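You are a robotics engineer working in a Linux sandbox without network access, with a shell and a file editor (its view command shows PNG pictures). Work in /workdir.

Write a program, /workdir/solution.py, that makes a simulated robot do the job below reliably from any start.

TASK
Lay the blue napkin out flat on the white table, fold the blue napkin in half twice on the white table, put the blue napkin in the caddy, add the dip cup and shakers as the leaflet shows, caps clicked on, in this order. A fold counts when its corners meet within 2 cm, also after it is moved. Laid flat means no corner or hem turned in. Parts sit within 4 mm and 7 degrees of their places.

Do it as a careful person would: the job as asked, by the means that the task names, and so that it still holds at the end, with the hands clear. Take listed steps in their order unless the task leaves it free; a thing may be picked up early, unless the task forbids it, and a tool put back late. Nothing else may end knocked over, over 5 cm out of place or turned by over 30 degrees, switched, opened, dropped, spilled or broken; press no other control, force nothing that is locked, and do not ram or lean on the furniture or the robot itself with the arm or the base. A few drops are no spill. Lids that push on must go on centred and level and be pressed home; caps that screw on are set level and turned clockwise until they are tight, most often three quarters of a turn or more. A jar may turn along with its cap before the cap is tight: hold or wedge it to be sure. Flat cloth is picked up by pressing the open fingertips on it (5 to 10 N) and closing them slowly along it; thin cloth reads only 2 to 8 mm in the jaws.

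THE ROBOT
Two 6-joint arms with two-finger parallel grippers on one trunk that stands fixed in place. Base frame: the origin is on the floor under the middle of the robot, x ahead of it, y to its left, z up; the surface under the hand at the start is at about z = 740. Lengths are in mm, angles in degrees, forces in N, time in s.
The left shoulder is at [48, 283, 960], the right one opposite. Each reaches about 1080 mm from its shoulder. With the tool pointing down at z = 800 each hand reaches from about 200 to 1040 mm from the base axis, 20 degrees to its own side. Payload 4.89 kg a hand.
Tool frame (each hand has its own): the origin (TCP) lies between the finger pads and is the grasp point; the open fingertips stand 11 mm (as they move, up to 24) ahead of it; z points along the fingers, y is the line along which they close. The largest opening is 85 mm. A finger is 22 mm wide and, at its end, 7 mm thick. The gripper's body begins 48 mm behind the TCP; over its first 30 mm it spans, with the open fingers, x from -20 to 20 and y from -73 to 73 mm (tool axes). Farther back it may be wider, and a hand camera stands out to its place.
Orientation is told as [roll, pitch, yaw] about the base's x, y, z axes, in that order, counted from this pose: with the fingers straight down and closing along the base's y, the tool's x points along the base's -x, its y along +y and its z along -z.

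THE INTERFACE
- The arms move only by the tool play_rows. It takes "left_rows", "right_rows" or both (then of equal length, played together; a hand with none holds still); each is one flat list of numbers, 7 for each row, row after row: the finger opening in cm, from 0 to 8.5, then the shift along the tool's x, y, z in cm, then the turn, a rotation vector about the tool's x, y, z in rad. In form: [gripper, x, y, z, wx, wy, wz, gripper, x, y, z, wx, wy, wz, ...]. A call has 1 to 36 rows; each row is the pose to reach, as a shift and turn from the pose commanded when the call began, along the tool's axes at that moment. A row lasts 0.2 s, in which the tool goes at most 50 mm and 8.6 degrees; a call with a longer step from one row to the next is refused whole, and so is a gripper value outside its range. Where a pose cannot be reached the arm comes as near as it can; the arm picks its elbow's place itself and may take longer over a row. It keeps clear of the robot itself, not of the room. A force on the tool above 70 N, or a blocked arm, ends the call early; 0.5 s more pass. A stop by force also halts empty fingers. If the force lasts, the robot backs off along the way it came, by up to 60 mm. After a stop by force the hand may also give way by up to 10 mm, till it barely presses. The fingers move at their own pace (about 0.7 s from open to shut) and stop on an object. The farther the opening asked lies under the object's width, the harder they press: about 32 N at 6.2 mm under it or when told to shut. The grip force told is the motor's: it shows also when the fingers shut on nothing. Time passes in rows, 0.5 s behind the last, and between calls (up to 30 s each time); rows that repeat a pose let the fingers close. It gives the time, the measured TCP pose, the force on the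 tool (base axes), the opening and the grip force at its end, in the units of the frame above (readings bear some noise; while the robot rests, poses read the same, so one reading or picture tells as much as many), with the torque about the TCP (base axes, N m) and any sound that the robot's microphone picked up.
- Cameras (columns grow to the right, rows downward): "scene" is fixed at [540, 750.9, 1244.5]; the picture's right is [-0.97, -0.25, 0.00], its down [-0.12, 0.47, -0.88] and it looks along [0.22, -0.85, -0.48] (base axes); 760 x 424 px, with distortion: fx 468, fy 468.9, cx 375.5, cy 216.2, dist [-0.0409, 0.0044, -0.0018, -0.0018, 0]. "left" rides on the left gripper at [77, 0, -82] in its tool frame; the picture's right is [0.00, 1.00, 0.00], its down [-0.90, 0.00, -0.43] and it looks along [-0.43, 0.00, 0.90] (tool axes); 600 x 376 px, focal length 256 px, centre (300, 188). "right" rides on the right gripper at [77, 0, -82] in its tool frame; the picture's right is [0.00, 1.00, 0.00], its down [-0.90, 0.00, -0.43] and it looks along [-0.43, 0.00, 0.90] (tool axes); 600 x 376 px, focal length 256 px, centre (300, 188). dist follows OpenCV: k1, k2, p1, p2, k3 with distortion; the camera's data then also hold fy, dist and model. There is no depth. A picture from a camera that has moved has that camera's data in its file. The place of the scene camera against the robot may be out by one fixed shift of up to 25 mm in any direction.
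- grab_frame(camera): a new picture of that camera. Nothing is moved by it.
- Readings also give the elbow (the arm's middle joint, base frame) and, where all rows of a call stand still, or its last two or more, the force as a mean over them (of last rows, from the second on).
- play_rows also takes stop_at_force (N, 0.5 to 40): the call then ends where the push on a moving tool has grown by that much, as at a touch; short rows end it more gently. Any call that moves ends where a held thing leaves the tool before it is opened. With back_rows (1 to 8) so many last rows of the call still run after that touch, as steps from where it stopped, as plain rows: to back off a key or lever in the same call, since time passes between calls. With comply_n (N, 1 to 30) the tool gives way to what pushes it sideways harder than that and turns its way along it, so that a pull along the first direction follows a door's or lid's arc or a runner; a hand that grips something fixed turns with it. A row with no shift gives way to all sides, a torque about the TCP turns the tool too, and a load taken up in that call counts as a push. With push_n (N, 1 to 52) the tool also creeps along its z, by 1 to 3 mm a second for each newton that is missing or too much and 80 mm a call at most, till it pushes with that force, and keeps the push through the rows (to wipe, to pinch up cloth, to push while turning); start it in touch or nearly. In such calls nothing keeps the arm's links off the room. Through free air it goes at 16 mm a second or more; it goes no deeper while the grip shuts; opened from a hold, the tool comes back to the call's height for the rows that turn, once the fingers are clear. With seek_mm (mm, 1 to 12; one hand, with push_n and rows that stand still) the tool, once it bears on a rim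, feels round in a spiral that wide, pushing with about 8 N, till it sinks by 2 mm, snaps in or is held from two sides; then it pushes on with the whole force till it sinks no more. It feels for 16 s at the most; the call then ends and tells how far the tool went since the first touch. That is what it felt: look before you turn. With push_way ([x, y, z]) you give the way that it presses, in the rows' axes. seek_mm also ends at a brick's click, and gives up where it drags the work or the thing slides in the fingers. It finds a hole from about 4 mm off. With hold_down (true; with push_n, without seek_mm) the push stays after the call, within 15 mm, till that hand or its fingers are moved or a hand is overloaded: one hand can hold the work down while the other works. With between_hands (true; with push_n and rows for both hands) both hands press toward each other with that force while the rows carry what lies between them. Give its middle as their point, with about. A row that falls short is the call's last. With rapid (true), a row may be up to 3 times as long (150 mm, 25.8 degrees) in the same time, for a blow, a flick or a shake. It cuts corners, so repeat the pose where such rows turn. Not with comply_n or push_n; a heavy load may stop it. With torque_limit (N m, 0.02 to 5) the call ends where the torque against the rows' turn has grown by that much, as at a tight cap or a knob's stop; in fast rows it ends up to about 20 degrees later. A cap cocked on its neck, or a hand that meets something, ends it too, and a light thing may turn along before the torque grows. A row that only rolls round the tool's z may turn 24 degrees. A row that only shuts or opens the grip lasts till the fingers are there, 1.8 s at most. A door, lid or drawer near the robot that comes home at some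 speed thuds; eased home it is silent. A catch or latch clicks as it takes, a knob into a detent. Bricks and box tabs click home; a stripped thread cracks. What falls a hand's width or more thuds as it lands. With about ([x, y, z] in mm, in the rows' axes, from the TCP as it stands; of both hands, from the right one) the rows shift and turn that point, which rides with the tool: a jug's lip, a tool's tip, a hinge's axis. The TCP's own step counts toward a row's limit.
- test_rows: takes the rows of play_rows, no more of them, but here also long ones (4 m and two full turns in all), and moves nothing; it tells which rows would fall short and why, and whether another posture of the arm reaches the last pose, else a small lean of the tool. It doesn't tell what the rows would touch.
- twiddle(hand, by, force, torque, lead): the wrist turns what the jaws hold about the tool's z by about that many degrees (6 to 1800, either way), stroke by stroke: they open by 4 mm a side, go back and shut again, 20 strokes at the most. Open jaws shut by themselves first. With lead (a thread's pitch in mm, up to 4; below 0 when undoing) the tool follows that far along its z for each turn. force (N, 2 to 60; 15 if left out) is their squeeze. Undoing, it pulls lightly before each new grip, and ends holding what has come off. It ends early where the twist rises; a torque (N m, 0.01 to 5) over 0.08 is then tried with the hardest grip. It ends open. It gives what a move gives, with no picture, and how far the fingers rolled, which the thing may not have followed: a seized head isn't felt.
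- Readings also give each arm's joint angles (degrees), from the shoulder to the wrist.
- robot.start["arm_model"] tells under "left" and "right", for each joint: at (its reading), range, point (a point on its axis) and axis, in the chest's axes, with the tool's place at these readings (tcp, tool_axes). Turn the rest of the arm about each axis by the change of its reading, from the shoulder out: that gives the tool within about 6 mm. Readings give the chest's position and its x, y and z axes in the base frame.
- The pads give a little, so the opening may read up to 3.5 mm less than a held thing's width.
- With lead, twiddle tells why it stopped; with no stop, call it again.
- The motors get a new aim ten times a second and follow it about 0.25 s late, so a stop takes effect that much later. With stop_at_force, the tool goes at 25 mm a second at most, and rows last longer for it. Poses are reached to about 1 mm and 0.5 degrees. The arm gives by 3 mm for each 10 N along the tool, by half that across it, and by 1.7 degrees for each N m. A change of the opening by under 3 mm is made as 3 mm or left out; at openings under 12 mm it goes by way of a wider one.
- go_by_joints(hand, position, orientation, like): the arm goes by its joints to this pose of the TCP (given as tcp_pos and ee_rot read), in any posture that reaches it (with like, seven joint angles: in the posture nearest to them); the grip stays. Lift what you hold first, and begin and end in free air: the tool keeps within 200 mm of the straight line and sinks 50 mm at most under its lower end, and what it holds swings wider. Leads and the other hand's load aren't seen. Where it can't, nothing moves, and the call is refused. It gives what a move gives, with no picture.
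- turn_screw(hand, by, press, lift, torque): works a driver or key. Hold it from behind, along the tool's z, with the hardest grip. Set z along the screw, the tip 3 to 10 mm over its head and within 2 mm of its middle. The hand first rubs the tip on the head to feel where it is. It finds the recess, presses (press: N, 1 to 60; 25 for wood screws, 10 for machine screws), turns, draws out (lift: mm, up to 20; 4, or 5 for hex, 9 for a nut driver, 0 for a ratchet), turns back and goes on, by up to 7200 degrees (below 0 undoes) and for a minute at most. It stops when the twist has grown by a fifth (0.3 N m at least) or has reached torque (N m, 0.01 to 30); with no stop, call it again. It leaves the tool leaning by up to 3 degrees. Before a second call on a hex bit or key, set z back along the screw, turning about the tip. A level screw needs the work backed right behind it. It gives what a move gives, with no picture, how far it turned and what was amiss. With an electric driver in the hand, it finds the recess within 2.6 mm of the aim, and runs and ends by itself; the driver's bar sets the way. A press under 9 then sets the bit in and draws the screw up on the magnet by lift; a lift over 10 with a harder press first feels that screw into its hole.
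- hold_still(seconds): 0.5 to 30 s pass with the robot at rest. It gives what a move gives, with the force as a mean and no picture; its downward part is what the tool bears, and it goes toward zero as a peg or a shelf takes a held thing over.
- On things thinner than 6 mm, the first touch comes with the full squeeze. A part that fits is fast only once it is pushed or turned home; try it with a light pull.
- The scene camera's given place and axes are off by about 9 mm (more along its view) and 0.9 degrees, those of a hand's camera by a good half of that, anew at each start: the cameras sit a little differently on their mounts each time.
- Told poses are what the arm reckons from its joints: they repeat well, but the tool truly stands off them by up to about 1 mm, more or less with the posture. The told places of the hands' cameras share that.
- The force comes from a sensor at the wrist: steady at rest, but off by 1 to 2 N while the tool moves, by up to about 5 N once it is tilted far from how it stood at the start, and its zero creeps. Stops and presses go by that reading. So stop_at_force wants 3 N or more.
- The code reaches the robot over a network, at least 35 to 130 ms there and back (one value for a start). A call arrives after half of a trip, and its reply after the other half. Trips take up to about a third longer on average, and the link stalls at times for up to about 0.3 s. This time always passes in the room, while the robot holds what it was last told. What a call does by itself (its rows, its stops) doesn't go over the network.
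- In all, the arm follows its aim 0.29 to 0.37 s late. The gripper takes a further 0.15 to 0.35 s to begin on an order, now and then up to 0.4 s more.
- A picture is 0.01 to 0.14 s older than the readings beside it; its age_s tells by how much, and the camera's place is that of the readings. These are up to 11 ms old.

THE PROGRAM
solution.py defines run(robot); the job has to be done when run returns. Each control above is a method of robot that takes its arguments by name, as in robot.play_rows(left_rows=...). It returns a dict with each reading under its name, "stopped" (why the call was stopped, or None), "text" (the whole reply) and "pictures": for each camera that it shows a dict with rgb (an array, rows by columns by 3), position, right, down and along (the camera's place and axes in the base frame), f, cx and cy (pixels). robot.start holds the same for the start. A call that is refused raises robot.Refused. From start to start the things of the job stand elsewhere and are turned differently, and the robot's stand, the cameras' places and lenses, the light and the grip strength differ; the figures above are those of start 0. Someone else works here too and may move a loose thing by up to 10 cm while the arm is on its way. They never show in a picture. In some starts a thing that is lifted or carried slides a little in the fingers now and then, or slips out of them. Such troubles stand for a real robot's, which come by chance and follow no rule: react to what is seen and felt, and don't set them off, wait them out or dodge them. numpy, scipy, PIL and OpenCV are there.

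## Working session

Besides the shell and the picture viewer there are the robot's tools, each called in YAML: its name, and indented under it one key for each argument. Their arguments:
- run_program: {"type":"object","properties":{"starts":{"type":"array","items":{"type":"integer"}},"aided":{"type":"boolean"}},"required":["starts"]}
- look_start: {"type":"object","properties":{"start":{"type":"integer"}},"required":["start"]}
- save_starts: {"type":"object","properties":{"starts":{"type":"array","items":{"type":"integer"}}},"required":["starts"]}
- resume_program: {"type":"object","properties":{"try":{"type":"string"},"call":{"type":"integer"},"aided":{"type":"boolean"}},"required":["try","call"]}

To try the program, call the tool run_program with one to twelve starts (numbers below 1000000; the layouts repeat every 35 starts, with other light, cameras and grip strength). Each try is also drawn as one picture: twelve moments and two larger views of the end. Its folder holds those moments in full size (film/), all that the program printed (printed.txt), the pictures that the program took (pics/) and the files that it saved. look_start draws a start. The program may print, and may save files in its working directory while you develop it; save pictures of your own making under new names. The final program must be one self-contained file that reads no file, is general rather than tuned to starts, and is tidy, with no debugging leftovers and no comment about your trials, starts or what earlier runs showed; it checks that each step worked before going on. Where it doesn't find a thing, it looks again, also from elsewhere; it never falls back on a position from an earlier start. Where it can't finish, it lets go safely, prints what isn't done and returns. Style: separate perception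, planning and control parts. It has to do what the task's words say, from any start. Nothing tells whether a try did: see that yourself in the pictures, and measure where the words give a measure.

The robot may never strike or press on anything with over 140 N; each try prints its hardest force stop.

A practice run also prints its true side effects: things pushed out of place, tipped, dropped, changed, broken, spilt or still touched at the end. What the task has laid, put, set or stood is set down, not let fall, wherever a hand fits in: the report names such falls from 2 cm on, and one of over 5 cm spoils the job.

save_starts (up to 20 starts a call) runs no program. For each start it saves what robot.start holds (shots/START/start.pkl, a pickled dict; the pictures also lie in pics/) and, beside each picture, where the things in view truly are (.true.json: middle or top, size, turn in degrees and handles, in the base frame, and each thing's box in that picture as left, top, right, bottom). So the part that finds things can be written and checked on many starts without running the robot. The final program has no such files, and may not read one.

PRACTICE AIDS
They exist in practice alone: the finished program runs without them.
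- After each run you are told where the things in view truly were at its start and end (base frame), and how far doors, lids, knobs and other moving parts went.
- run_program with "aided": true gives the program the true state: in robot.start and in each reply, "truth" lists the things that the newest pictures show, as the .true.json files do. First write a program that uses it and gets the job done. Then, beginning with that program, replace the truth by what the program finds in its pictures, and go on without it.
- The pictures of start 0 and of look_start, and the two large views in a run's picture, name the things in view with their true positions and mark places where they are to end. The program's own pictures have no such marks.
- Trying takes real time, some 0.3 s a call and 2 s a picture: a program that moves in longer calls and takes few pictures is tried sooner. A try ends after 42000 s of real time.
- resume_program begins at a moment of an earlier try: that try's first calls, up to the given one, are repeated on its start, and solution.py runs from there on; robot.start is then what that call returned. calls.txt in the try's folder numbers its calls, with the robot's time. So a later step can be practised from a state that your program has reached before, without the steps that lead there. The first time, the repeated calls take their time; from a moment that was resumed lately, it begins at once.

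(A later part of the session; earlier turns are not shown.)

```bash
cd /workdir && sed -n 420,560p src/d_control.py; cat src/e_job.py
```

```text
        """Move the hands apart until the cloth between them pulls. Returns their distance."""
        left, right = (self.arms.pose(hand) for hand in HANDS)
        if norm(self.span()) < most - 6:
            self.sweep([((left.xy + right.xy) / 2, left.z, 0, 0)], most, yaws, stop_at_force=3)
        return norm(self.span())

    def lay_by_hem(self, pinches):
        self.pinch(pinches)
        yaws = self.lift_and_square(900, 1105)
        span = self.pull_taut(yaws, NAPKIN_SIDE - 2 * HEM_INSET)
        self.draw_on_to_table(span - 2, yaws, NAPKIN_MARGIN + NAPKIN_SIDE - 24)

    def wipe(self, wipes):
        """Press lightly on the cloth with each hand, from its first pose to its last."""
        arms = self.arms
        arms.travel({hand: start.raised(60) for hand, (start, _) in wipes.items()})
        arms.move({hand: [start.raised(10), start] for hand, (start, _) in wipes.items()})
        tracks = {}
        for hand, (start, end) in wipes.items():
            here, change = arms.pose(hand).numbers(), end.numbers() - start.numbers()
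            tracks[hand] = wavering([Pose.from_numbers(here + share * change)
                                     for share in np.clip(np.arange(-3, 14) / 10, 0, 1)])
        arms.play(tracks, push_n=4)
        arms.move({hand: [arms.pose(hand).raised(60)] for hand in wipes})

    def pinch_sharp_tip(self, hand):
        napkin = self.scene.napkin
        merit = 8 * napkin.sharpness() - napkin.outline @ vec(0.3, 0.2 * SIDE[hand])
        pinch = plan_tip_pinch(self.scene, hand, merit, self.pinched_in_vain[-2:])
        if pinch is None:
            return False
        self.pinch({hand: pinch})
        return True

    def heap_in_middle(self, hand):
        """Lift the held cloth off whatever it lies on and lower it in the middle of the table."""
        table, here = self.scene.table, self.arms.pose(hand)
        middle = table.spot(170, -60)
        self.follow(hand, [(here.xy, max(here.z, 950)), ((here.xy + middle) / 2, 1180),
                           (middle, 1180), (middle, 950), (middle + (0, 60), 790)])
        self.let_go([hand])
        self.scene.napkin = None

    def pinch_top_layer(self, hand):
        pinch = plan_top_pinch(self.scene, hand, self.pinched_in_vain[-2:])
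        if pinch:
            self.pinch({hand: pinch})
        return pinch is not None

    def bring_to_middle(self, unfolding=False):
        """Heap the napkin in the table's middle. Held by its top layer, a folded one falls open."""
        first = nearer_hand(self.scene.napkin.middle - (0, self.scene.table.work_y - 100))
        grips = (self.pinch_sharp_tip, self.pinch_top_layer)
        for grip, hand in itertools.product(grips[::-1] if unfolding else grips, (first, OTHER[first])):
            if grip(hand):
                return self.heap_in_middle(hand)
        raise GiveUp("the napkin lies out of the hands' reach")

    def drag_out(self):
        """Let the napkin hang from the left hand, then drag it out. Returns where it is held."""
        scene, table = self.scene, self.scene.table
        self.follow("left", [(scene.napkin.middle, 950), (table.spot(216, 100), 1205),
                             (table.spot(156, -200), 1205), (table.spot(156), 990),
                             (table.spot(156, 160), 820), (table.spot(156, 240), 785)])
        views = [scene.look("right", viewing_pose(table.spot(depth, -70), 330, slant))
                 for depth, slant in ((110, 5), (250, 12))]
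        scene.napkin = find_napkin(views, scene.napkin_area(table.work_y))
        if not (scene.napkin and self.holds("left")):
            raise Setback("the napkin was lost while it was dragged out")
        return self.arms.pose("left").xy

    def pinch_best(self, hand, merit):
        pinch = plan_tip_pinch(self.scene, hand, merit)
        if pinch is None:
            raise Setback("no corner of the napkin can be got at")
        self.pinch({hand: pinch})

    def shake_out(self):
        """Drag the napkin out by a corner, take a side corner too, and lay it."""
        arms, scene = self.arms, self.scene
        if not self.pinch_sharp_tip("left"):
            return self.bring_to_middle()
        held = self.drag_out()
        reach = norm(scene.napkin.outline - held)
        if reach.max() < NAPKIN_SIDE - 15:
            # So short a trail isn't held by a corner, but its end, which hung lowest, is one.
            self.let_go(["left"])
            arms.rest("right")
            self.pinch_best("left", reach + 4 * scene.napkin.sharpness())
            held = self.drag_out()
        self.pinch_best("right", side_corner_merit(scene.napkin, held))
        yaws = self.lift_and_square(900, 1090, turn_with_cloth=False)
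        self.draw_on_to_table(self.pull_taut(yaws, 450) - 4, yaws, NAPKIN_SIDE - 15)

    def fold(self, pinches, depth, skew, lean):
        """Lift the napkin by a crease's ends, so that it hangs doubled, and draw it on to the table."""
        self.pinch(pinches)
        yaws = self.lift_and_square(945, 945)
        way = [(-44, 945, 0), (-54, 850, 0), (-4, 810, 0), (76, 795, 0), (depth - 40, 780, 0.8), (depth, 772, 1)]
        self.sweep([(self.scene.table.spot(x), z, share * skew, share * lean) for x, z, share in way],
                   norm(self.span()) + 1, yaws, step=35)
        self.let_go(HANDS, 32)

    def fold_first(self):
        skew = 10 * SIDE[crease_hand(self.scene.table)]
        self.fold(plan_first_fold(self.scene.napkin), 235, skew, V["tilt1"])

    def fold_second(self):
        self.fold(plan_second_fold(self.scene.napkin, crease_hand(self.scene.table)), 210, 0, V["tilt2"])

    def lay_in_tray(self):
        """Take the folded napkin by its last crease and draw it over the caddy's near wall."""
        caddy = self.scene.caddy
        self.pinch({"right": plan_scoop(self.scene.napkin)}, force=8)
        here = self.arms.pose("right")
        lift = [(here.xy - (back, 0), here.z + up) for back, up in ((0, 40), (60, 120), (140, 180))]
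        lay = [(caddy.to_base((x, 0)), z) for x, z in
               ((-189, 950), (-199, 860), (-149, 815), (-69, 800), (1, 785), (38, 775))]
        self.follow("right", lift + lay, 90 + caddy.angle, step=30)
        self.let_go(["right"], 26)

    def recover(self):
        """After a setback: put down the cloth that is still held, and lift the hands clear."""
        arms = self.arms
        aloft = [hand for hand in HANDS if self.holds(hand) and arms.pose(hand).z > PINCH_Z + 25]
        for hand in HANDS:
            if hand not in aloft[:1] and arms.pose(hand).opening < OPEN:
                self.let_go([hand])
                arms.rest(hand)
        if aloft:
            self.heap_in_middle(aloft[0])
        arms.rest()


# --------------------------------------------------------------------------------------
# The job
# --------------------------------------------------------------------------------------

ROUNDS = 16


class Job:
    def __init__(self, robot):
        self.arms = Arms(robot)
        self.scene = Scene(self.arms)
        self.cloth = ClothHandling(self.arms, self.scene)
        self.parts = PartHandling(self.arms, self.scene)
        self.hem_lays = 0
        self.to_do = ["the napkin folded in the caddy"] + [f"the {kind} seated" for kind in WELLS]
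        self.to_do += [f"the cap on the {kind}" for kind in (SALT, PEPPER)]

    def persist(self, step, handling, tries):
        """Repeat a step until it reports success, putting things down after each setback."""
        for _ in range(tries):
            try:
                if step():
                    return
            except Setback as setback:
                print(f"trying again: {setback}")
                self.make_safe(handling)
        raise GiveUp(f"{tries} tries were not enough for {self.to_do[0]}")

    @staticmethod
    def make_safe(handling):
        for _ in range(3):
            try:
                return handling.recover()
            except Setback as setback:
                print(f"while letting go: {setback}")

    def clear_work_area(self):
        """Stand aside the parts that the napkin would sweep. True once a look finds none."""
        scene = self.scene
        scene.see_napkin()
        all_found = scene.see_parts(everywhere=False)
        moved = False
        while True:
            in_the_way = [part for part in scene.parts if scene.table.is_in_the_way(part)]
            free = [part for part in in_the_way if plan_grip_yaw(scene, part) is not None]
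            if not free:
                break
            part = max(free, key=lambda p: p.xy[1])
            if not can_pick("left", part.xy):
                self.parts.shift("right", part, plan_relay)
            self.parts.shift("left", part, plan_parking)
            moved = True
        covering = scene.napkin.middle[1] > scene.table.work_y + 100
        if covering and (in_the_way or not all_found) and not moved:
            self.persist(self.uncover_parts, self.cloth, 4)
            return False
        return not moved

    def uncover_parts(self):
        self.scene.see_napkin()
        self.cloth.bring_to_middle()
        return True

    def smooth_hems(self):
        """Stroke out the hems of an open napkin where they curl. True if it then lies flat."""
        scene, strokes = self.scene, Counter()
        for rounds_left in range(12, -1, -1):
            if not scene.napkin.is_open():
                return False
            marks = scene.napkin.hem_marks()
            wipes = plan_smoothing(scene, marks, strokes)
            if not (wipes and rounds_left):
                return max(mark.short for mark in marks) < 10 and scene.napkin.cover > 0.965
            self.cloth.wipe(wipes)
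            scene.see_napkin()

    def lay_flat(self):
        """One round of spreading. True if the napkin lies flat and ready for folding."""
        scene = self.scene
        if scene.see_napkin().ahead[0] > 0.95 and self.smooth_hems():
            pinches = plan_first_fold(scene.napkin)
            if all(can_pinch(scene, hand, pinch.pose) for hand, pinch in pinches.items()):
                return True
        for pinches in plan_hem_pinches(scene)[:6] if self.hem_lays < 4 else ():
            if self.arms.can_reach({hand: pinch.pose for hand, pinch in pinches.items()}):
                self.hem_lays += 1
                self.cloth.lay_by_hem(pinches)
                return False
        self.hem_lays = 0
        self.cloth.shake_out()
        return False

    def fold_and_stow(self):
        scene, cloth, half = self.scene, self.cloth, NAPKIN_SIDE / 2
        self.persist(self.lay_flat, cloth, ROUNDS)
        crease_side = cloth.fold_first()
        if not scene.see_napkin().fills_rectangle(NAPKIN_SIDE, half, 14):
            raise Setback("the first fold's corners do not meet")
        cloth.fold_second(crease_side)
        if not scene.see_napkin(TABLE_Z + 6).fills_rectangle(half, half, 16):
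            raise Setback("the second fold's corners do not meet")
        self.arms.rest("left")
        scene.see_caddy()
        cloth.lay_in_tray(crease_side)
        scene.napkin = None
        napkin = find_napkin([scene.look("right", viewing_pose(scene.caddy.to_base(TRAY_MIDDLE), 330, 5))],
                             scene.napkin_area(scene.caddy.middle[1]), TRAY_FLOOR + 6)
        if not napkin or abs(scene.caddy.to_local(napkin.outline) - TRAY_MIDDLE).max() > TRAY_HALF + 2:
            raise Setback("the napkin is not inside the tray")
        if not napkin.fills_rectangle(half, half, 18):
            raise Setback("the folds have come apart")
        return True

    def loose_part(self, kind):
        """A part of this kind that stands on the table with room to grip it."""
        scene = self.scene
        for look_again in (False, True):
            if look_again:
                scene.see_parts()
            loose = [part for part in scene.parts if part.kind == kind and part not in scene.seated]
            if loose:
                part = min(loose, key=lambda p: (plan_grip_yaw(scene, p) is None, p.xy[1]))
                return part
        raise Setback(f"the {kind} was not found")

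    def place(self, kind, well, rim, seat):
        """Set a part of this kind on its seat in or over the well, and see that it sits there."""
        scene = self.scene
        part = self.loose_part(kind)
        try:
            self.parts.bring_near(part)
            scene.see_caddy()
            self.parts.insert(part, scene.caddy.to_base(well), rim, seat)
            scene.see_caddy()
            part.xy = self.parts.see_at(kind, scene.caddy.to_base(well), seat)
            if part.xy is None:
                raise Setback(f"the {kind} is not seen in its place")
        except Setback:
            scene.parts = [p for p in scene.parts if p.kind != kind or p in scene.seated]
            raise
        scene.seated.append(part)
        return True

    def click_on(self, well, snaps_before):
        """Press the cap over this well home, unless it has snapped already."""
        if self.arms.snaps_heard == snaps_before:
            self.scene.see_caddy()
            cap = self.parts.see_at(CAP, self.scene.caddy.to_base(well), CAP_FOOT)
            if cap is None:
                raise Setback("the cap is not seen on its shaker")
            self.parts.press_cap(cap)
        return self.arms.snaps_heard > snaps_before

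    def finish(self, step, handling, tries):
        self.persist(step, handling, tries)
        print("done:", self.to_do.pop(0))

    def carry_out(self):
        self.arms.rest()
        self.scene.calibrate()
        self.persist(self.clear_work_area, self.parts, 8)
        self.finish(self.fold_and_stow, self.cloth, 5)
        self.scene.see_parts()
        for kind, well in WELLS.items():
            self.finish(lambda: self.place(kind, well, CADDY_TOP, WELL_FLOOR), self.parts, 5)
        for kind in (SALT, PEPPER):
            snaps, neck = self.arms.snaps_heard, WELL_FLOOR + HEIGHT[kind]
            self.persist(lambda: self.place(CAP, WELLS[kind], neck, CAP_FOOT), self.parts, 5)
            self.finish(lambda: self.click_on(WELLS[kind], snaps), self.parts, 3)
        self.arms.rest()


def run(robot):
    job = Job(robot)
    try:
        job.carry_out()
    except (GiveUp, Setback) as reason:
        job.make_safe(job.parts)
        job.make_safe(job.cloth)
        print(f"stopped: {reason}. Not done: {', '.join(job.to_do) or 'withdrawing the hands'}")
```

```bash
cd /workdir && cat src/b_perception.py
```

```text
# --------------------------------------------------------------------------------------
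# Perception
# --------------------------------------------------------------------------------------

OPEN_FINGER = np.array([(0, 376), (0, 335), (110, 285), (162, 222), (222, 222), (222, 305),
                        (170, 376)])


class Area:
    """A level grid; its rows run along x and its columns along y."""

    def __init__(self, low, high, step=1.0):
        self.low, self.step = vec(*low), step
        axes = [np.arange(a, b, step) for a, b in zip(low, high)]
        self.cells = np.stack(np.meshgrid(*axes, indexing="ij"), -1)

    def place(self, index):
        return self.low + np.asarray(index, float) * self.step

    def read(self, image, xy):
        index = (xy - self.low) / self.step
        return map_coordinates(image, [index[..., 0], index[..., 1]], order=1)


class View:
    """A hand camera's picture. The mount (shift, turn) corrects the camera's told pose."""

    def __init__(self, hand, picture, mount):
        self.hand = hand
        self.rgb = white_balanced(picture["rgb"].astype(np.float32))
        self.grey = self.rgb.mean(2)
        self.focal = picture["f"]
        self.centre = vec(picture["cx"], picture["cy"])
        self.told_position = vec(*picture["position"])
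        self.told_axes = np.array([picture[k] for k in ("right", "down", "along")], float).T
        self.clear = np.zeros(self.grey.shape, np.float32)
        self.clear[3:-24, 3:-3] = 1
        mirrored = OPEN_FINGER * [-1, 1] + [self.grey.shape[1], 0]
        cv2.fillPoly(self.clear, [OPEN_FINGER, mirrored], 0)
        self.remount(mount)

    def remount(self, mount):
        self.position = self.told_position + self.told_axes @ mount[:3]
        self.axes = self.told_axes @ turn(mount[3:])

    def project(self, points):
        local = (points - self.position) @ self.axes
        return self.centre + self.focal * local[..., :2] / np.maximum(local[..., 2:], 1)

    def from_above(self, area, z):
        """The picture laid on the area at height z, and how well each cell is seen (0: not)."""
        pixels = self.project(at_height(area.cells, z)).astype(np.float32)
        rgb = cv2.remap(self.rgb, pixels, None, cv2.INTER_CUBIC, borderMode=cv2.BORDER_REPLICATE)
        seen = cv2.remap(self.clear, pixels, None, cv2.INTER_NEAREST)
        height = self.position[2] - z
        distance = np.hypot(norm(area.cells - self.position[:2]), height)
        return np.maximum(rgb, 0), seen * (200 * height / distance ** 2) ** 4


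def read_picture(image, pixels):
    return map_coordinates(image, [pixels[..., 1], pixels[..., 0]], order=1)


def blur(image, sigma):
    return cv2.GaussianBlur(image.astype(np.float32), (0, 0), sigma)


def disc(diameter):
    return cv2.getStructuringElement(cv2.MORPH_ELLIPSE, (diameter, diameter))


def brightness(rgb):
    return np.log(rgb.mean(2) + 15)


def blueness(rgb):
    return (rgb[..., 2] - rgb[..., 0]) / (rgb.sum(2) + 30)


def greenness(rgb):
    return (2 * rgb[..., 1] - rgb[..., 0] - rgb[..., 2]) / (rgb.sum(2) + 30)


def white_balanced(rgb):
    """The picture with its bright, nearly colourless parts (the table) made grey."""
    pale = (abs(blueness(rgb)) < 0.08) & (rgb.mean(2) >= np.median(rgb.mean(2)))
    tint = np.median(rgb[pale], 0) if pale.sum() > 2000 else np.ones(3, np.float32)
    return rgb * (tint.mean() / tint)


def edge_field(image, area, faint):
    """The direction of the image's slope, fading out where it is under `faint` per mm."""
    slope = np.stack(np.gradient(blur(image, max(0.7, 0.6 / area.step)), area.step), -1)
    return slope / np.sqrt((slope ** 2).sum(-1, keepdims=True) + faint ** 2)


def pattern_mean(image, area, offsets, weights):
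    """For each cell, the weighted mean of the image at the given offsets from it."""
    offsets = offsets / area.step
    reach = int(abs(offsets).max()) + 2
    kernel = np.zeros((2 * reach + 1, 2 * reach + 1), np.float32)
    for corner in itertools.product((0, 1), repeat=2):
        index = np.floor(offsets).astype(int) + corner
        share = np.prod(1 - abs(offsets - index), axis=1)
        np.add.at(kernel, tuple((index + reach).T), share * weights / len(offsets))
    return cv2.filter2D(image.astype(np.float32), -1, kernel)


def contour_match(field, area, offsets, normals):
    """For each cell, how well the edges follow a contour set there (-1 to 1)."""
    return sum(pattern_mean(field[..., k], area, offsets, normals[:, k]) for k in (0, 1))


RING = heading(np.arange(0, 360, 3.0))


def ring_match(field, area, radius):
    return contour_match(field, area, RING * radius, RING)


def ring_mean(image, area, radius, weights=1.0):
    return pattern_mean(image, area, RING * radius, weights)


def caddy_contour(caddy, per_side):
    """Points along the caddy's four sides, with their outward normals."""
    along = np.linspace(-0.9, 0.9, per_side)[:, None]
    normals = heading(np.arange(4) * 90.0)
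    local = np.vstack([(n + along * left_of(n)) * CADDY_HALF for n in normals])
    normals = np.repeat(heading(np.arange(4) * 90.0 + caddy.angle), per_side, 0)
    return caddy.to_base(local), normals


def find_caddy(view):
    """The caddy's rough place, as the dark rectangle of its size; None if it isn't in view."""
    area = Area(view.position[:2] - (350, 500), view.position[:2] + (450, 500), 4.0)
    rgb, seen = view.from_above(area, CADDY_TOP - 5)
    field = edge_field(brightness(rgb), area, 0.02) * (seen > 0)[..., None]
    found, best = None, 0.55
    for angle in range(-88, 90, 4):
        score = contour_match(field, area, *caddy_contour(Caddy(vec(0, 0), angle), 60))
        if score.max() > best:
            best = score.max()
            found = Caddy(area.place(np.unravel_index(score.argmax(), score.shape)), angle)
    return found


def caddy_silhouette(view, caddy):
    xy, normals = caddy_contour(caddy, 30)
    faces_camera = ((view.position[:2] - xy) * normals).sum(1) > 0
    return at_height(xy, np.where(faces_camera, TABLE_Z, CADDY_TOP)), at_height(normals, 0.0)


def trace_caddy(view, caddy, reach):
    """Dark-to-bright edges within `reach` pixels of the caddy's expected silhouette."""
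    points, normals = caddy_silhouette(view, caddy)
    pixels = view.project(points)
    along = unit(view.project(points + np.cross(normals, [0, 0, 1])) - pixels)
    across = left_of(along)
    across *= np.sign(((view.project(points + normals) - pixels) * across).sum(1))[:, None]
    steps = np.arange(-reach, reach + 0.1, 0.25)
    line = pixels[:, None] + steps[:, None] * across[:, None]
    grey = blur(view.grey, 0.6)
    profile = np.mean([read_picture(grey, line + k * along[:, None]) for k in (-1, 0, 1)], 0)
    rise = profile[:, 4:] - profile[:, :-4]
    peak, height = rise.argmax(1), rise.max(1)
    weight = np.maximum(rise - 0.6 * height[:, None], 0)
    weight *= abs(np.arange(rise.shape[1]) - peak[:, None]) < 7
    offset = (weight * steps[2:-2]).sum(1) / (weight.sum(1) + 1e-9)
    visible = read_picture(view.clear, line).min(1) > 0.9
    good = visible & (height > 6) & (peak > 0) & (peak < rise.shape[1] - 1)
    return good, (pixels + offset[:, None] * across)[good], across[good], visible.sum()


def fit_caddy(views, caddy, mounts, calibrate=()):
    """Fit the caddy's place, and the mounts of the hands in `calibrate`, to its silhouettes.

    Returns the caddy and the mounts, or None if too little of the silhouettes agrees.
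    """
    def unpack(x):
        fitted = {**mounts, **dict(zip(calibrate, x[4:].reshape(-1, 6)))}
        for view in views:
            view.remount(fitted[view.hand])
        return Caddy(x[:2], x[2]), fitted

    def misfit(x, edges):
        model, _ = unpack(x)
        gaps = [((view.project(caddy_silhouette(view, model)[0][good]) - found) * across).sum(1)
                for view, (good, found, across, _) in zip(views, edges)]
        return np.concatenate([np.concatenate(gaps) + x[3], x[3:] * stiffness])

    stiffness = np.concatenate([[1.0]] + [[0.1] * 3 + [1.0] * 3] * len(calibrate))
    x = np.concatenate([caddy.middle, [caddy.angle, 0]] + [mounts[hand] for hand in calibrate])
    for reach in (16, 10, 5, 3, 2):
        edges = [trace_caddy(view, unpack(x)[0], reach) for view in views]
        x = least_squares(misfit, x, loss="cauchy", f_scale=reach / 6, args=(edges,)).x
    agreeing = (abs(misfit(x, edges)) < 1).sum()
    if agreeing < max(0.6 * sum(edge[3] for edge in edges), 35 * len(views)):
        return None
    return unpack(x)


def find_table_edge(views, low, high, axis):
    """Where the innermost long straight edge crosses `axis` (0: the front, 1: the left end)."""
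    area = Area(low, high)
    total, weight = 0, 0
    for view in views:
        rgb, seen = view.from_above(area, TABLE_Z)
        seen = cv2.erode((seen > 0).astype(np.uint8), disc(9))
        slope = edge_field(brightness(rgb), area, 0.01)[..., axis]
        total = total + (slope * seen).sum(1 - axis)
        weight = weight + seen.sum(1 - axis)
    strength = abs(total) / np.maximum(weight, 120)
    peaks = np.flatnonzero((strength == maximum_filter1d(strength, 9)) & (strength > 0.6))
    if len(peaks) == 0:
        return None
    return low[axis] + (peaks[0] if axis else peaks[-1])


def hole_crown(light, area):
    """How clearly each cell is the middle one of a cap's nine holes."""
    spots = blur(light, 1.8 / area.step) - blur(light, 0.7 / area.step)

    def shifted(offset):
        move = np.hstack([np.eye(2), -offset[::-1, None] / area.step])
        return cv2.warpAffine(spots, move, spots.shape[::-1])

    crown = np.array([shifted(7.8 * way) for way in heading(np.arange(48) * 7.5)])
    best = 0
    for phase in range(6):
        holes = np.sort(np.concatenate([crown[phase::6], spots[None]]), 0)
        between = np.maximum(crown[(phase + 3) % 6::6].mean(0), 0)
        best = np.maximum(best, (holes[1] - between) / (abs(holes[4:]).mean(0) + 0.012))
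    return best


def part_score(view, area, kind, foot):
    """How much each cell looks like the middle of such an upright part, and how well it's seen."""
    top = foot + HEIGHT[kind]
    rgb, seen = view.from_above(area, top)
    light, green = brightness(rgb), greenness(rgb)
    darkness = ring_mean(light, area, 34) - ring_mean(light, area, 12)
    if kind == CUP:
        edges = edge_field(green, area, 0.015)
        score = (ring_match(edges, area, 16.8) - ring_match(edges, area, 20.0)) / 1.5
    elif kind == SALT:
        edges = edge_field(light, area, 0.012)
        score = ring_match(edges, area, 11.8) - 0.7 * ring_match(edges, area, 14.5).clip(max=0)
        score *= np.clip(4 - darkness / 0.28, 0, 1) / 1.3
    elif kind == PEPPER:
        edges = edge_field(brightness(view.from_above(area, top - 12)[0]), area, 0.03)
        score = ring_match(edges, area, 19.5) * np.clip(darkness / 0.5 - 0.7, 0, 1) / 0.85
    else:
        score = hole_crown(light, area) / 0.5
    if kind != CUP:
        score *= np.clip(2 - ring_mean(green, area, 17) / 0.025, 0, 1)
    score *= np.clip(2 - abs(ring_mean(blueness(rgb), area, 8)) / 0.08, 0, 1)
    return score, seen * cv2.erode((seen > 0).astype(np.uint8), disc(2 * int(14 / area.step) + 1))


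def part_map(views, area, kind, foot):
    scores, weights = zip(*(part_score(view, area, kind, foot) for view in views))
    scores = np.array([blur(cv2.dilate(score, disc(5)), 1.0) for score in scores])
    return (scores * weights).sum(0) / (np.sum(weights, 0) + 1e-4)


def find_parts(views, area, bare, kinds):
    """The best matches for the wanted kinds, among upright parts on the area's bare cells."""
    maps = {kind: part_map(views, area, kind, TABLE_Z) * bare for kind in HEIGHT}
    wanted, parts = list(kinds), []
    while wanted:
        kind = max(maps, key=lambda k: maps[k].max())
        if maps[kind].max() < 0.66:
            break
        xy = area.place(np.unravel_index(maps[kind].argmax(), maps[kind].shape))
        if kind in wanted:
            wanted.remove(kind)
            parts.append(Part(kind, xy))
        for score in maps.values():
            score[norm(area.cells - xy) < 1.7 * PART_RADIUS] = 0
        if kind not in wanted:
            maps[kind][:] = 0
    return parts


def pinpoint(view, part, within):
    """The part's exact place in a close view, or None if it isn't near where it should be."""
    area = Area(part.xy - within - 40, part.xy + within + 40, 0.5)
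    score, seen = part_score(view, area, part.kind, part.foot)
    score *= (seen > 0) & (norm(area.cells - part.xy) < within)
    if score.max() < 0.7:
        return None
    near = norm(area.cells - area.place(np.unravel_index(score.argmax(), score.shape))) < 3
    return np.average(area.cells[near], 0, np.maximum(score[near] - 0.7 * score.max(), 0))


@dataclass
class HemMark:
    """Where the hem would lie if it were flat, the way out there, and how far it falls short."""

    place: np.ndarray
    outward: np.ndarray
    short: float


class Napkin:
    """The napkin's footprint on the table."""

    def __init__(self, area, mask, light):
        self.area, self.light = area, light
        contour = max(cv2.findContours(mask, cv2.RETR_EXTERNAL, cv2.CHAIN_APPROX_NONE)[0],
                      key=cv2.contourArea)
        self.outline = area.place(contour[:, 0, ::-1])
        if cv2.contourArea(self.outline.astype(np.float32), True) < 0:
            self.outline = self.outline[::-1]
        self.cover = cv2.contourArea(contour) / NAPKIN_SIDE ** 2
        outside = cv2.drawContours(np.ones_like(mask), [contour], 0, 0, cv2.FILLED)
        self.gap = cv2.distanceTransform(outside, cv2.DIST_L2, 3)
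        middle, size, angle = cv2.minAreaRect(self.outline.astype(np.float32))
        quarter_turns = round(angle / 90)
        self.middle = vec(*middle)
        self.size = vec(*size)[::-1] if quarter_turns % 2 else vec(*size)
        self.ahead = heading(angle - 90 * quarter_turns)
        self.left = left_of(self.ahead)

    def distance(self, xy):
        inside = np.clip(xy, self.area.cells[0, 0], self.area.cells[-1, -1])
        return self.area.read(self.gap, inside) + norm(xy - inside)

    def corners(self):
        """Near right, far right, far left, near left."""
        ways = [a * self.ahead + b * self.left for a, b in ((-1, -1), (1, -1), (1, 1), (-1, 1))]
        return np.array([self.outline[np.argmax(self.outline @ way)] for way in ways])

    def sides(self):
        corners = self.corners()
        return norm(np.roll(corners, -1, 0) - corners)

    def edge_point(self, near, outward):
        """Where the outline crosses the line through `near`, on its `outward` side."""
        offsets = self.outline - near
        crossing = offsets[(abs(offsets @ left_of(outward)) < 6) & (abs(offsets @ outward) < 60)]
        return near + outward * np.quantile(crossing @ outward, 0.7) if len(crossing) else near

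    def chords(self, sideways, shares):
        """The ends of lines across the napkin, from left to right or from far to near."""
        near_right, far_right, far_left, near_left = self.corners()
        hems = (((near_left, far_left), (near_right, far_right)) if sideways
                else ((far_right, far_left), (near_right, near_left)))
        chords = []
        for share in shares:
            start, end = (a + share * (b - a) for a, b in hems)
            outward = unit(start - end)
            chords.append((self.edge_point(start, outward), self.edge_point(end, -outward)))
        return np.array(chords)

    def middle_stripe(self, chords):
        """Where the pattern's middle stripe crosses these chords."""
        guess = max(chords, key=lambda chord: norm(chord[1] - chord[0])).mean(0)
        crossings = []
        for start, end in chords:
            along = unit(end - start)
            steps = np.arange((start - guess) @ along + 12, (end - guess) @ along - 12)
            middle = start + along * ((guess - start) @ along)
            strip = middle + steps[:, None, None] * along + np.arange(-8, 9)[:, None] * left_of(along)
            profile = self.area.read(self.light, strip).mean(1) + 10
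            profile = profile / uniform_filter1d(profile, int(STRIPE_PITCH)) - 1
            crossings.append((middle, along, profile @ np.exp(2j * np.pi * steps / STRIPE_PITCH)))
        common = sum(wave for _, _, wave in crossings)
        return np.array([middle + along * STRIPE_PITCH / (2 * np.pi)
                         * (np.angle(common) + np.angle(wave / common))
                         for middle, along, wave in crossings])

    def middle_line(self, chords):
        """The cloth's middle on these chords: it runs along one side of the middle stripe."""
        stripe = self.middle_stripe(chords)
        to_start, to_end = np.quantile(norm(chords - stripe[:, None]), 0.7, axis=0)
        aside = np.clip((to_end - to_start) / 2, -STRIPE_HALF_WIDTH, STRIPE_HALF_WIDTH)
        return stripe + aside * unit(chords[:, 1] - chords[:, 0])

    def crease_ends(self, sideways):
        """The ends of the line that halves the sideways or the other chords, with the ways out."""
        line = self.middle_line(self.chords(sideways, np.linspace(0.12, 0.88, 6)))
        along = unit(line[3:].mean(0) - line[:3].mean(0))
        half = self.size[0 if sideways else 1] / 2
        return [(self.edge_point(line.mean(0) + half * way, way), way) for way in (along, -along)]

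    def hem_marks(self):
        """Marks along the far, near, left and right hem of an open napkin, and at its corners."""
        hems = []
        for sideways, shares in ((False, (0.05, 0.15, 0.38, 0.62, 0.85, 0.95)),
                                 (True, (0.15, 0.38, 0.62, 0.85))):
            chords = self.chords(sideways, shares)
            middles = self.middle_line(chords)
            hems += [[HemMark(middle + unit(end - middle) * NAPKIN_SIDE / 2, unit(end - middle),
                              NAPKIN_SIDE / 2 - norm(end - middle))
                      for end, middle in zip(ends, middles)] for ends in chords.swapaxes(0, 1)]
        far, near, left, right = hems
        corners = []
        for end, side in ((far[0], right[-1]), (far[-1], left[-1]), (near[0], right[0]), (near[-1], left[0])):
            place = end.place + side.outward * ((side.place - end.place) @ side.outward)
            outward = unit(end.outward + side.outward)
            corners.append(HemMark(place, outward, ((place - self.outline) @ outward).min() - 3))
        return far + near + left + right + corners

    def inward(self, tip):
        return unit(self.outline[norm(self.outline - tip) < 30].mean(0) - tip)

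    def sharpness(self):
        """How far each outline point stands out from its neighbours: about 11 at a corner."""
        smooth = uniform_filter1d(self.outline, 55, axis=0, mode="wrap")
        inward = left_of(unit(np.roll(smooth, -1, 0) - np.roll(smooth, 1, 0)))
        return ((smooth - self.outline) * inward).sum(1)

    def fills_rectangle(self, length, width, slack):
        return (np.all(abs(self.size - (length, width)) < slack)
                and self.cover * NAPKIN_SIDE ** 2 > (length - slack) * (width - slack))

    def is_open(self):
        """Whether it lies spread out, if maybe with curled hems."""
        return (self.cover > 0.86 and self.sides().min() > NAPKIN_SIDE - 50
                and self.size.max() < NAPKIN_SIDE + 25)

    def follows_pattern(self, start, end):
        """How well the check pattern just inside this edge is lined up with it (-1 to 1)."""
        along = unit(end - start)
        strip = (start + np.arange(15, norm(end - start) - 15)[:, None, None] * along
                 + np.arange(8, 45)[:, None] * left_of(along))
        dx, dy = np.gradient(blur(self.area.read(self.light, strip), 1.2))
        slope = dx + 1j * dy
        return (np.cos(4 * np.angle(slope)) * abs(slope) ** 2).sum() / (abs(slope) ** 2).sum()

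    def hems(self):
        """Long straight edges that run with the pattern, as (start, end), anticlockwise."""
        simple = cv2.approxPolyDP(self.outline.astype(np.float32), 2.5, True)[:, 0].astype(float)
        hems = []
        for first, count in itertools.product(range(len(simple)), range(1, len(simple) - 1)):
            chain = simple[(first + np.arange(count + 1)) % len(simple)]
            start, end = chain[0], chain[-1]
            bow = abs((chain - start) @ left_of(unit(end - start))).max()
            if 245 < norm(end - start) < NAPKIN_SIDE + 15 and bow < 18:
                hems.append((start, end))
        return [hem for hem in hems if self.follows_pattern(*hem) > 0.45]


def find_napkin(views, area, z=TABLE_Z + 2):
    """The largest blue patch that all the views agree on, or None."""
    pictures, weights = map(np.array, zip(*(view.from_above(area, z) for view in views)))
    blue = np.array([blur(blueness(rgb), 1.0) for rgb in pictures])
    blue = np.where(weights > 0, blue, np.inf).min(0)
    blue[np.isinf(blue)] = 0
    core = cv2.morphologyEx((blue > 0.13).astype(np.uint8), cv2.MORPH_CLOSE, disc(15))
    core = cv2.morphologyEx(core, cv2.MORPH_OPEN, disc(5))
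    if core.sum() < 4000:
        return None
    mask = core | (cv2.dilate(core, disc(11)) & (blue > 0.065))
    mask = cv2.morphologyEx(mask, cv2.MORPH_OPEN, disc(3))
    light = np.take_along_axis(pictures[..., 0], weights.argmax(0)[None], 0)[0]
    return Napkin(area, mask, light)
```

```bash
cd /workdir && cat dev/v4.py dev/wrap.py dev/build.sh dev/cyc.py dev/lg.sh; ls; ls tries 2>/dev/null | tail; ls dev
```

```text
import json as _js
CYCLES=2
def _K():
    t=_S['truth'].get('blue napkin'); return t and t[0]['own_corners']
def _meas(n): return dict(K=_K(),call=_S['n'],cover=round(n.cover,3),size=n.size.round(1).tolist(),mid=n.middle.round(1).tolist(),ahead=n.ahead.tolist(),top=_S['truth']['blue napkin'][0]['top_z'])
def choose(rng):
    p=lambda *o:o[rng.integers(len(o))]
    return dict(b1=p(0,3),tilt1=p(0,25),d2=p(0,4),tilt2=p(0,25),pinch2=p((4,14),(8,20)),lean=6,inset=p(30.,45.))
def print(*a): log('>>',*a)
def custom(robot):
    global HEM_INSET
    job=Job(robot); s=job.scene; c=job.cloth; rng=np.random.default_rng(_S['key'])
    job.arms.rest(); s.calibrate(); job.persist(job.clear_work_area,job.parts,8)
    for k in range(CYCLES):
        V.update(choose(rng)); HEM_INSET=V['inset']; R=dict(V=dict(V)); job.hem_lays=0; n0=_S['clock']
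        try:
            if k: job.persist(lambda:(s.see_napkin(),c.bring_to_middle(True),True)[2],c,4)
            job.persist(job.lay_flat,c,10); R['flat']=_meas(s.napkin); R['side']=SIDE[crease_hand(s.table)]; R['tflat']=_S['clock']-n0
            c.fold_first(); R['F1']=_meas(s.see_napkin(744))
            c.fold_second(); R['F2']=_meas(s.see_napkin(746))
            if s.napkin.cover<.27:
                job.arms.rest('left'); s.see_caddy(); c.lay_in_tray()
                s.napkin=find_napkin([s.look("right", viewing_pose(s.caddy.to_base(TRAY_MIDDLE), 330, 5))],s.napkin_area(s.caddy.middle[1]), TRAY_FLOOR + 6)
                R['T']=_meas(s.napkin); R['caddy']=s.caddy.middle.tolist()
        except (Setback,GiveUp) as e:
            log('>> CYCLE',e); R['err']=str(e)[:60]; job.make_safe(c)
        open('cycles.jsonl','a').write(_js.dumps(R)+'\n')


# ---- dev logging
import time as _t, traceback as _tb, builtins as _b, os as _os
_T0=_t.time(); _S={'clock':0,'n':0,'truth':{}, 'pic':0}
_f=open('log.txt','a')
np.set_printoptions(precision=1,suppress=True,linewidth=250)
def log(*a):
    _b.print('[%d c%d %ds]'%(_S['clock'],_S['n'],_t.time()-_T0),*a,file=_f); _f.flush()
def print(*a):
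    _b.print(*a); log('>>',*a)
def _nt():
    t=_S['truth'].get('blue napkin')
    if not t: return ''
    K=np.array(t[0]['own_corners']); D=norm(K[:,None]-K[None])
    return 'TRUE open %.2f top %d K %s near %s max %.0f'%(t[0]['lies_open'],t[0]['top_z'],K.astype(int).tolist(),np.sort(D,1)[:,1].round().astype(int).tolist(),D.max())
class _R:
    def __init__(s,r): s.r=r; s.start=r.start; s.Refused=r.Refused
    def __getattr__(s,k):
        f=getattr(s.r,k)
        def g(**kw):
            rep=f(**kw); _S['n']+=1; _S['clock']=rep.get('clock',_S['clock']) or _S['clock']
            T={}
            for t in rep.get('truth') or []:
                if 'centre' in t: T.setdefault(t['name'],[]).append(t)
            _S['truth'].update(T)
            if k=='grab_frame': _S['pic']+=1
            for l in rep['text'].split('\n'):
                if not l.startswith(('left_','right_','chest','clock','left joints','right joints','truth','every row')) and 'hardest press' not in l and 'stops so far' not in l and k!='grab_frame' and 'as much as was asked' not in l and l.strip(): log('   note:',k,l[:200])
            return rep
        return g
def _trace(cls,name,after=None):
    f=getattr(cls,name)
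    def g(self,*a,**k):
        r=f(self,*a,**k)
        log(name,*(after(self,r,*a,**k) if after else ()))
        return r
    setattr(cls,name,g)
def _err(kind,xy):
    T=_S['truth'].get(kind)
    if not T or xy is None: return ''
    t=min(T,key=lambda t:norm(np.array(t['centre'][:2])-xy)); return 'err%s z%d tilt%s'%(xy-t['centre'][:2],t['centre'][2],t['tilt'])
_fn=find_napkin
def find_napkin(views,area,*a):
    n=_fn(views,area,*a)
    if n is not None:
        log('napkin',n.middle,'size',n.size,'ang %.0f'%np.degrees(np.arcsin(n.ahead[1])),'sides',n.sides(),'cover %.3f'%(n.cover),_nt())
        P,W=map(np.array,zip(*(v.from_above(area,*(a or (742,))) for v in views)))
        im=np.take_along_axis(P,W.argmax(0)[None,:,:,None],0)[0].clip(0,255).astype(np.uint8)[:,:,::-1].copy()
        for p in (n.outline[::6]-area.low).astype(int): im[p[0],p[1]]=(0,255,255)
        c=int(np.clip(n.middle[1]-area.low[1]-260,0,im.shape[1]-520))
        cv2.imwrite('nap_%03d.jpg'%_S['n'],im[:440,c:c+520][::-1,::-1])
    return n
_pp=pinpoint
def pinpoint(view,part,within):
    r=_pp(view,part,within); log('pinpoint',part.kind,r,_err(part.kind,r)); return r
_trace(Scene,'calibrate',lambda s,r:(s.caddy,s.table,s.mounts))
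_trace(Scene,'see_caddy',lambda s,r:(s.caddy.middle,round(s.caddy.angle,2)))
_trace(Scene,'see_parts',lambda s,r,**k:(r,s.table.left_end,[(p.kind[:3],*p.xy.astype(int).tolist()) for p in s.parts]))
_trace(ClothHandling,'pinch',lambda s,r,p,**k:[(h,s.arms.pose(h).xy,round(q.pose.yaw),s.arms.width(h)) for h,q in p.items()])
for _n in('lay_by_hem','shake_out','fold_first','fold_second','lay_in_tray','heap_in_middle','recover'): _trace(ClothHandling,_n)
_trace(ClothHandling,'wipe',lambda s,r,w:[(h,a.xy,b.xy,round(a.yaw)) for h,(a,b) in w.items()])
_hm=Napkin.hem_marks
def _hm2(s):
    M=_hm(s); g=np.array([m.short for m in M]).round().astype(int); log('   marks far',g[:6],'near',g[6:12],'left',g[12:16],'right',g[16:20],'corners',g[20:]); return M
Napkin.hem_marks=_hm2
_trace(ClothHandling,'pull_taut',lambda s,r,*a:(round(r),))
_trace(PartHandling,'set_down',lambda s,r,h,p,g,y:(h,p.kind,g,y,_err(p.kind,g)))
_trace(PartHandling,'insert',lambda s,r,p,xy,*a:(p.kind,_err(p.kind,xy)))
_trace(PartHandling,'press_cap',lambda s,r,xy:(s.arms.snaps_heard,_err(CAP,xy)))
_run=run
def run(robot):
    _S['key']=int(round(robot.start['left_tcp_pos'][0]*10))
    if 'variant' in globals(): variant(_S['key'])
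    try: (globals().get('custom') or _run)(_R(robot))
    except Exception:
        log(_tb.format_exc()); _b.print('EXC')
    log('END',_nt())
#!/bin/bash
# usage: build.sh [final | extra dev files]
cd /workdir
if [ "$1" == final ]; then cat src/[a-e]_*.py > solution.py; else cat src/[a-e]_*.py dev/wrap.py "$@" > solution.py; fi
python3 -c "import ast;ast.parse(open('solution.py').read())"; wc -l solution.py
import json,glob,sys,numpy as np
def records(prefixes):
  for f in sorted(sum((glob.glob('/workdir/runs/%s_start*/cycles.jsonl'%p) for p in prefixes),[])):
    for i,l in enumerate(open(f)):
        R=json.loads(l); R['dir']=f.rsplit('/',1)[0]; R['name']=f.split('/')[-2][1:3]+'_'+f.split('/')[-2][9:]+'.%d'%i
        if 'F1' in R:
            K0=np.array(R['flat']['K']); c=K0.mean(0); side=R['side']
            # F1: far half below. F2: the half on the right (far hand left) or left (far hand right) ... is turned to the far side and lies below
            idx=lambda bot,low:[k for k in range(4) if (K0[k,0]>c[0])==bot and ((K0[k,1]-c[1])*side<0)==low][0]
            order=[idx(False,True),idx(True,True),idx(True,False),idx(False,False)]; R['order']=order
            K=np.array(R['F1']['K']); a=np.array(R['F1']['ahead']); l=np.array([-a[1],a[0]])
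            R['f1']=[[-(K[t]-K[b])[:2]@a,side*(K[t]-K[b])[:2]@l] for t,b in((order[0],order[1]),(order[3],order[2]))]
            R['g1']=max(np.linalg.norm(K[order[0]]-K[order[1]]),np.linalg.norm(K[order[3]]-K[order[2]]))
            for st in('F2','T'):
                if st in R:
                    K=np.array(R[st]['K'])[order]; R['g'+st]=np.linalg.norm(K[:,None]-K[None],axis=-1).max(); R['q'+st]=(K[:3]-K[3])[:,:2]*(1,-side); R['z'+st]=K[:,2]-740
        yield R
if __name__=='__main__':
  f=lambda v:'(%3.0f,%3.0f)'%tuple(v)
  for R in records(sys.argv[1:]):
    s='%-8s '%R['name']+' '.join(str(v).replace(' ','') for k,v in R['V'].items())
    if 'F1' in R:
        s+=' t%d F1<%2.0f>%s%s %dx%d'%(R['tflat'],R['g1'],*map(f,R['f1']),*R['F1']['size'])
        for st in('F2','T'):
            if st in R: s+=' |%s<%2.0f>'%(st,R['g'+st])+(''.join(map(f,R['q'+st]))+' %dx%d'%tuple(R[st]['size']) if R['g'+st]<60 else '')
    print(s,R.get('err',''))
#!/bin/bash
cut -c1-260 /workdir/runs/$1/log.txt | sed 's/sides.*cover/cover/; s/ max [0-9]*$//; s/array//g' | tail -n +${2:-1}
__pycache__
dev
pics
runs
shots
solution.py
src
start0
a.jpg
b.jpg
build.sh
cal.py
cor.py
cyc.py
e1.py
e2.py
e3.py
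e4.py
e5.py
e6.py
e7.py
ed.py
f1.py
f10.py
f11.py
f12.py
f2.py
f3.py
f4.py
f5.py
f6.py
f7.py
f8.py
f9.py
fake.py
fs.py
g1.py
h1.py
hs.py
i1.py
i2.py
i3.py
i4.py
leaf.py
leaf2.py
lg.sh
lib.py
m1.py
m2.py
mont.py
mounts.pkl
off.py
pic.py
res.sh
sheet.py
sheet_left_0.jpg
sheet_left_1.jpg
sheet_left_2.jpg
sheet_right_0.jpg
sheet_right_1.jpg
sheet_right_2.jpg
sheet_scene_0.jpg
sheet_scene_1.jpg
sheet_scene_2.jpg
src_033
sum.py
t.py
t1.py
t2.py
t3.py
t4.py
t5.py
top.py
v1.py
v2.py
v3.py
v4.py
wrap.py
```

```bash
cd /workdir && python3 dev/cyc.py 035; ls runs | tail -20; dev/lg.sh 035_start121 | tail -50; ls runs/035_start121 | head -30
```

```text
35_100.0 0 25 0 25 [4,14] 6 30.0 t553 F1<12>( -1, -2)( -1, -5) 169x337 |F2<14>(  2, -0)(  0, -1)( -6,  2) 168x170 |T<38>( -6, -0)( 16,-23)(-11,  4) 168x167 
35_100.1 3 25 0 0 [4,14] 6 45.0 t164 F1<11>( -3,  0)(  4, -0) 169x336 |F2<17>( 15,  4)( 11, -0)(  0, -3) 165x166 |T< 9>( -2, -6)( -3, -7)(  0, -3) 169x168 
35_104.0 3 25 0 25 [8,20] 6 30.0 t378 F1<17>( -2,  9)(-15,  8) 166x340 |F2<242> 
35_104.1 3 0 0 25 [4,14] 6 45.0 10 tries were not enough for the napkin folded in the caddy
35_108.0 3 25 4 0 [8,20] 6 45.0 t215 F1<14>(  4,  1)( -4, -9) 169x338 |F2<60> |T<57>(-39,-20)(-35,-44)(-26,  5) 168x181 
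35_108.1 0 25 0 0 [4,14] 6 30.0 t469 F1<15>( -1,  5)(  4, -1) 169x338 |F2<24>( 12, -3)( -6,-11)( 14,  1) 167x168 |T<19>( -5, -8)( -6, -2)( -3, -7) 170x169 
35_112.0 0 0 0 0 [8,20] 6 30.0 t603 F1<14>( -8,  1)( -4, -5) 167x340 |F2<17>(  5,  6)( -1, -1)( -4,  5) 168x167 |T<19>( -3,  2)( -2,  8)( -6,  7) 169x167 
35_112.1 3 0 0 0 [8,20] 6 30.0 t246 F1<24>(-22,  9)(-20,  7) 173x338 |F2<46>(  5, -1)( -2, 27)( 23, 39) 166x190 |T<30>( -7, -3)(-19, 23)( -2, 14) 177x178 
35_116.0 0 25 4 25 [4,14] 6 30.0 t225 F1<19>( -0,  7)( -7,  2) 168x337 |F2<84> stopped in row 1 (right hand): the held thing left the tool;
35_116.1 3 0 4 25 [4,14] 6 30.0 t363 F1<12>( -6,  0)(  6,  1) 168x334 |F2<87> 
35_121.0 0 0 4 0 [8,20] 6 30.0 the left hand pinched no cloth
35_121.1 0 0 4 25 [8,20] 6 30.0 4 tries were not enough for the napkin folded in the caddy
032_start103
033_start100
033_start101
033_start102
033_start104
033_start108
033_start112
033_start115
033_start116
033_start117
033_start118
033_start120
033_start121
034_start100
035_start100
035_start104
035_start108
035_start112
035_start116
035_start121
[376 c172 626s] pull_taut 232
[385 c175 660s] lay_by_hem
[395 c180 667s] napkin [675.9  39.3] size [328. 296.] ang 0 cover 0.841 TRUE open 0.84 top 758 K [[827, 185, 750], [826, -55, 750], [517, -67, 742], [515, 186, 741]] near [240, 240, 253, 253]
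[415 c185 709s] pinch ('left', ([522.2, -94.4]), -52, 2.1)
[429 c190 773s] napkin [664.3 101.4] size [147.8 408. ] ang -1 cover 0.335 TRUE open 0.34 top 780 K [[595, -64, 742], [679, 20, 755], [637, 282, 771], [630, 64, 741]] near [120, 67, 220, 67]
[440 c194 818s] pinch ('right', ([724.1,  19.7]), -68, 2.1)
[445 c196 841s] pull_taut 278
[454 c199 880s] shake_out
[462 c204 887s] napkin [749.9  16.1] size [291.4 317.5] ang 20 cover 0.623 TRUE open 0.64 top 775 K [[666, -160, 744], [763, -66, 745], [815, 208, 747], [566, 98, 749]] near [135, 135, 272, 256]
[477 c209 913s] >> trying again: the left hand pinched no cloth
[492 c215 960s] recover
[498 c219 964s] napkin [747.7  14.7] size [301.3 318.3] ang 23 cover 0.643 TRUE open 0.65 top 776 K [[664, -161, 742], [761, -66, 744], [810, 209, 747], [553, 95, 747]] near [136, 136, 279, 263]
[520 c225 1008s] pinch ('left', ([578. ,  76.2]), -66, 0.0) ('right', ([ 673.7, -152.8]), 114, 2.1)
[524 c227 1024s]    note: play_rows stopped in row 1 (left hand): the held thing left the tool; the commanded pose is now the measured one
[524 c227 1024s] >> trying again: stopped in row 1 (left hand): the held thing left the tool; the commanded pose is now the measured one
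[541 c233 1084s] heap_in_middle
[544 c234 1086s] recover
[550 c238 1091s] napkin [703.4 -20.7] size [183.9 154.9] ang -28 cover 0.183 TRUE open 0.19 top 794 K [[652, 45, 771], [655, -52, 741], [753, -77, 744], [656, 8, 741]] near [48, 60, 101, 48]
[566 c243 1119s] pinch ('left', ([624.4, -53.3]), -52, 2.3)
[579 c248 1177s] napkin [664.5 139.5] size [231.2 319.7] ang -24 cover 0.453 TRUE open 0.45 top 778 K [[641, 70, 743], [689, 252, 758], [732, 7, 749], [623, -20, 741]] near [92, 189, 111, 92]
[596 c255 1207s] pinch ('left', ([619.9,  -3.6]), 23, 1.6)
[609 c260 1253s] napkin [670.4 109.4] size [221. 409.] ang 0 cover 0.484 TRUE open 0.49 top 783 K [[677, 119, 741], [653, -90, 741], [783, 55, 741], [660, 282, 759]] near [124, 195, 124, 165]
[620 c264 1294s] pinch ('right', ([770.1,  65.8]), 59, 1.6)
[626 c266 1316s] pull_taut 275
[634 c269 1342s] shake_out
[643 c274 1348s] napkin [682.6  54.8] size [335.5 336.1] ang -3 cover 0.981 TRUE open 0.98 top 755 K [[530, 229, 741], [510, -99, 748], [836, -115, 742], [827, 188, 750]] near [300, 326, 303, 300]
[647 c275 1351s]    marks far [3 0 0 0 1 1] near [ 2  2  1  0 -1  0] left [-2  0  2  3] right [0 1 0 1] corners [ 6 15  0  1]
[657 c279 1367s] wipe ('left', ([557.8, 178.5]), ([548.9, 178.5]), 0) ('right', ([547.8, -52.1]), ([547.8, -52.1]), 0)
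[665 c284 1373s] napkin [679.3  57.1] size [335.4 335.3] ang -2 cover 0.980 TRUE open 0.98 top 755 K [[523, 228, 742], [510, -100, 750], [836, -112, 743], [822, 189, 750]] near [302, 326, 301, 301]
[669 c285 1374s]    marks far [4 0 0 0 0 1] near [ 2  2  2  0 -1  0] left [-2  0  1  3] right [0 0 0 1] corners [ 6 15  1  1]
[685 c289 1398s] wipe ('left', ([816.8, 185.2]), ([814.7, 183.4]), -50) ('right', ([813.6, -87.5]), ([815., -89.]), 42)
[694 c294 1404s] napkin [694.9  51.9] size [336.7 339.8] ang -3 cover 0.995 TRUE open 0.99 top 757 K [[540, 224, 742], [523, -105, 752], [854, -122, 744], [855, 200, 757]] near [316, 330, 322, 316]
[699 c295 1406s]    marks far [ 0 -1  0  0 -1  2] near [ 3  2  2 -1 -1  0] left [-2  0  1 -1] right [-1 -1 -1  0] corners [-3  5  0  1]
[708 c298 1417s] >> CYCLE the left hand pinched no cloth
[723 c304 1445s] recover
[729 c308 1449s] napkin [695.3  45.3] size [325.6 344.1] ang -5 cover 0.925 TRUE open 0.92 top 759 K [[548, 214, 743], [547, -113, 750], [838, -133, 743], [856, 188, 757]] near [309, 292, 292, 309]
[743 c312 1458s] >> trying again: the left hand pinched no cloth
[750 c315 1464s] recover
[755 c319 1468s] napkin [699.9  44.6] size [325.5 344.7] ang -3 cover 0.928 TRUE open 0.92 top 758 K [[548, 214, 743], [546, -113, 750], [838, -133, 743], [856, 188, 757]] near [309, 293, 293, 309]
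[769 c323 1477s] >> trying again: the left hand pinched no cloth
[776 c326 1485s] recover
[782 c330 1488s] napkin [693.6  46.3] size [326.2 343.8] ang -5 cover 0.930 TRUE open 0.92 top 758 K [[548, 214, 743], [542, -110, 750], [838, -133, 743], [856, 188, 757]] near [309, 297, 297, 309]
[797 c334 1501s] >> trying again: the left hand pinched no cloth
[804 c337 1509s] recover
[810 c341 1512s] napkin [692.2  43.5] size [330.9 340. ] ang -4 cover 0.920 TRUE open 0.91 top 759 K [[539, 203, 743], [542, -110, 750], [838, -133, 743], [854, 188, 757]] near [313, 297, 297, 316]
[824 c345 1522s] >> trying again: the left hand pinched no cloth
[831 c348 1529s] recover
[831 c348 1529s] >> CYCLE 4 tries were not enough for the napkin folded in the caddy
[831 c348 1529s] recover
[831 c348 1529s] END TRUE open 0.94 top 757 K [[543, 218, 743], [537, -108, 750], [837, -133, 743], [856, 188, 757]] near [315, 301, 301, 315]
calls.txt
cycles.jsonl
film
film.png
log.txt
nap_022.jpg
nap_026.jpg
nap_064.jpg
nap_081.jpg
nap_092.jpg
nap_106.jpg
nap_122.jpg
nap_138.jpg
nap_148.jpg
nap_164.jpg
nap_180.jpg
nap_190.jpg
nap_204.jpg
nap_219.jpg
nap_238.jpg
nap_248.jpg
nap_260.jpg
nap_274.jpg
nap_284.jpg
nap_294.jpg
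nap_308.jpg
nap_319.jpg
nap_330.jpg
nap_341.jpg
pics
```

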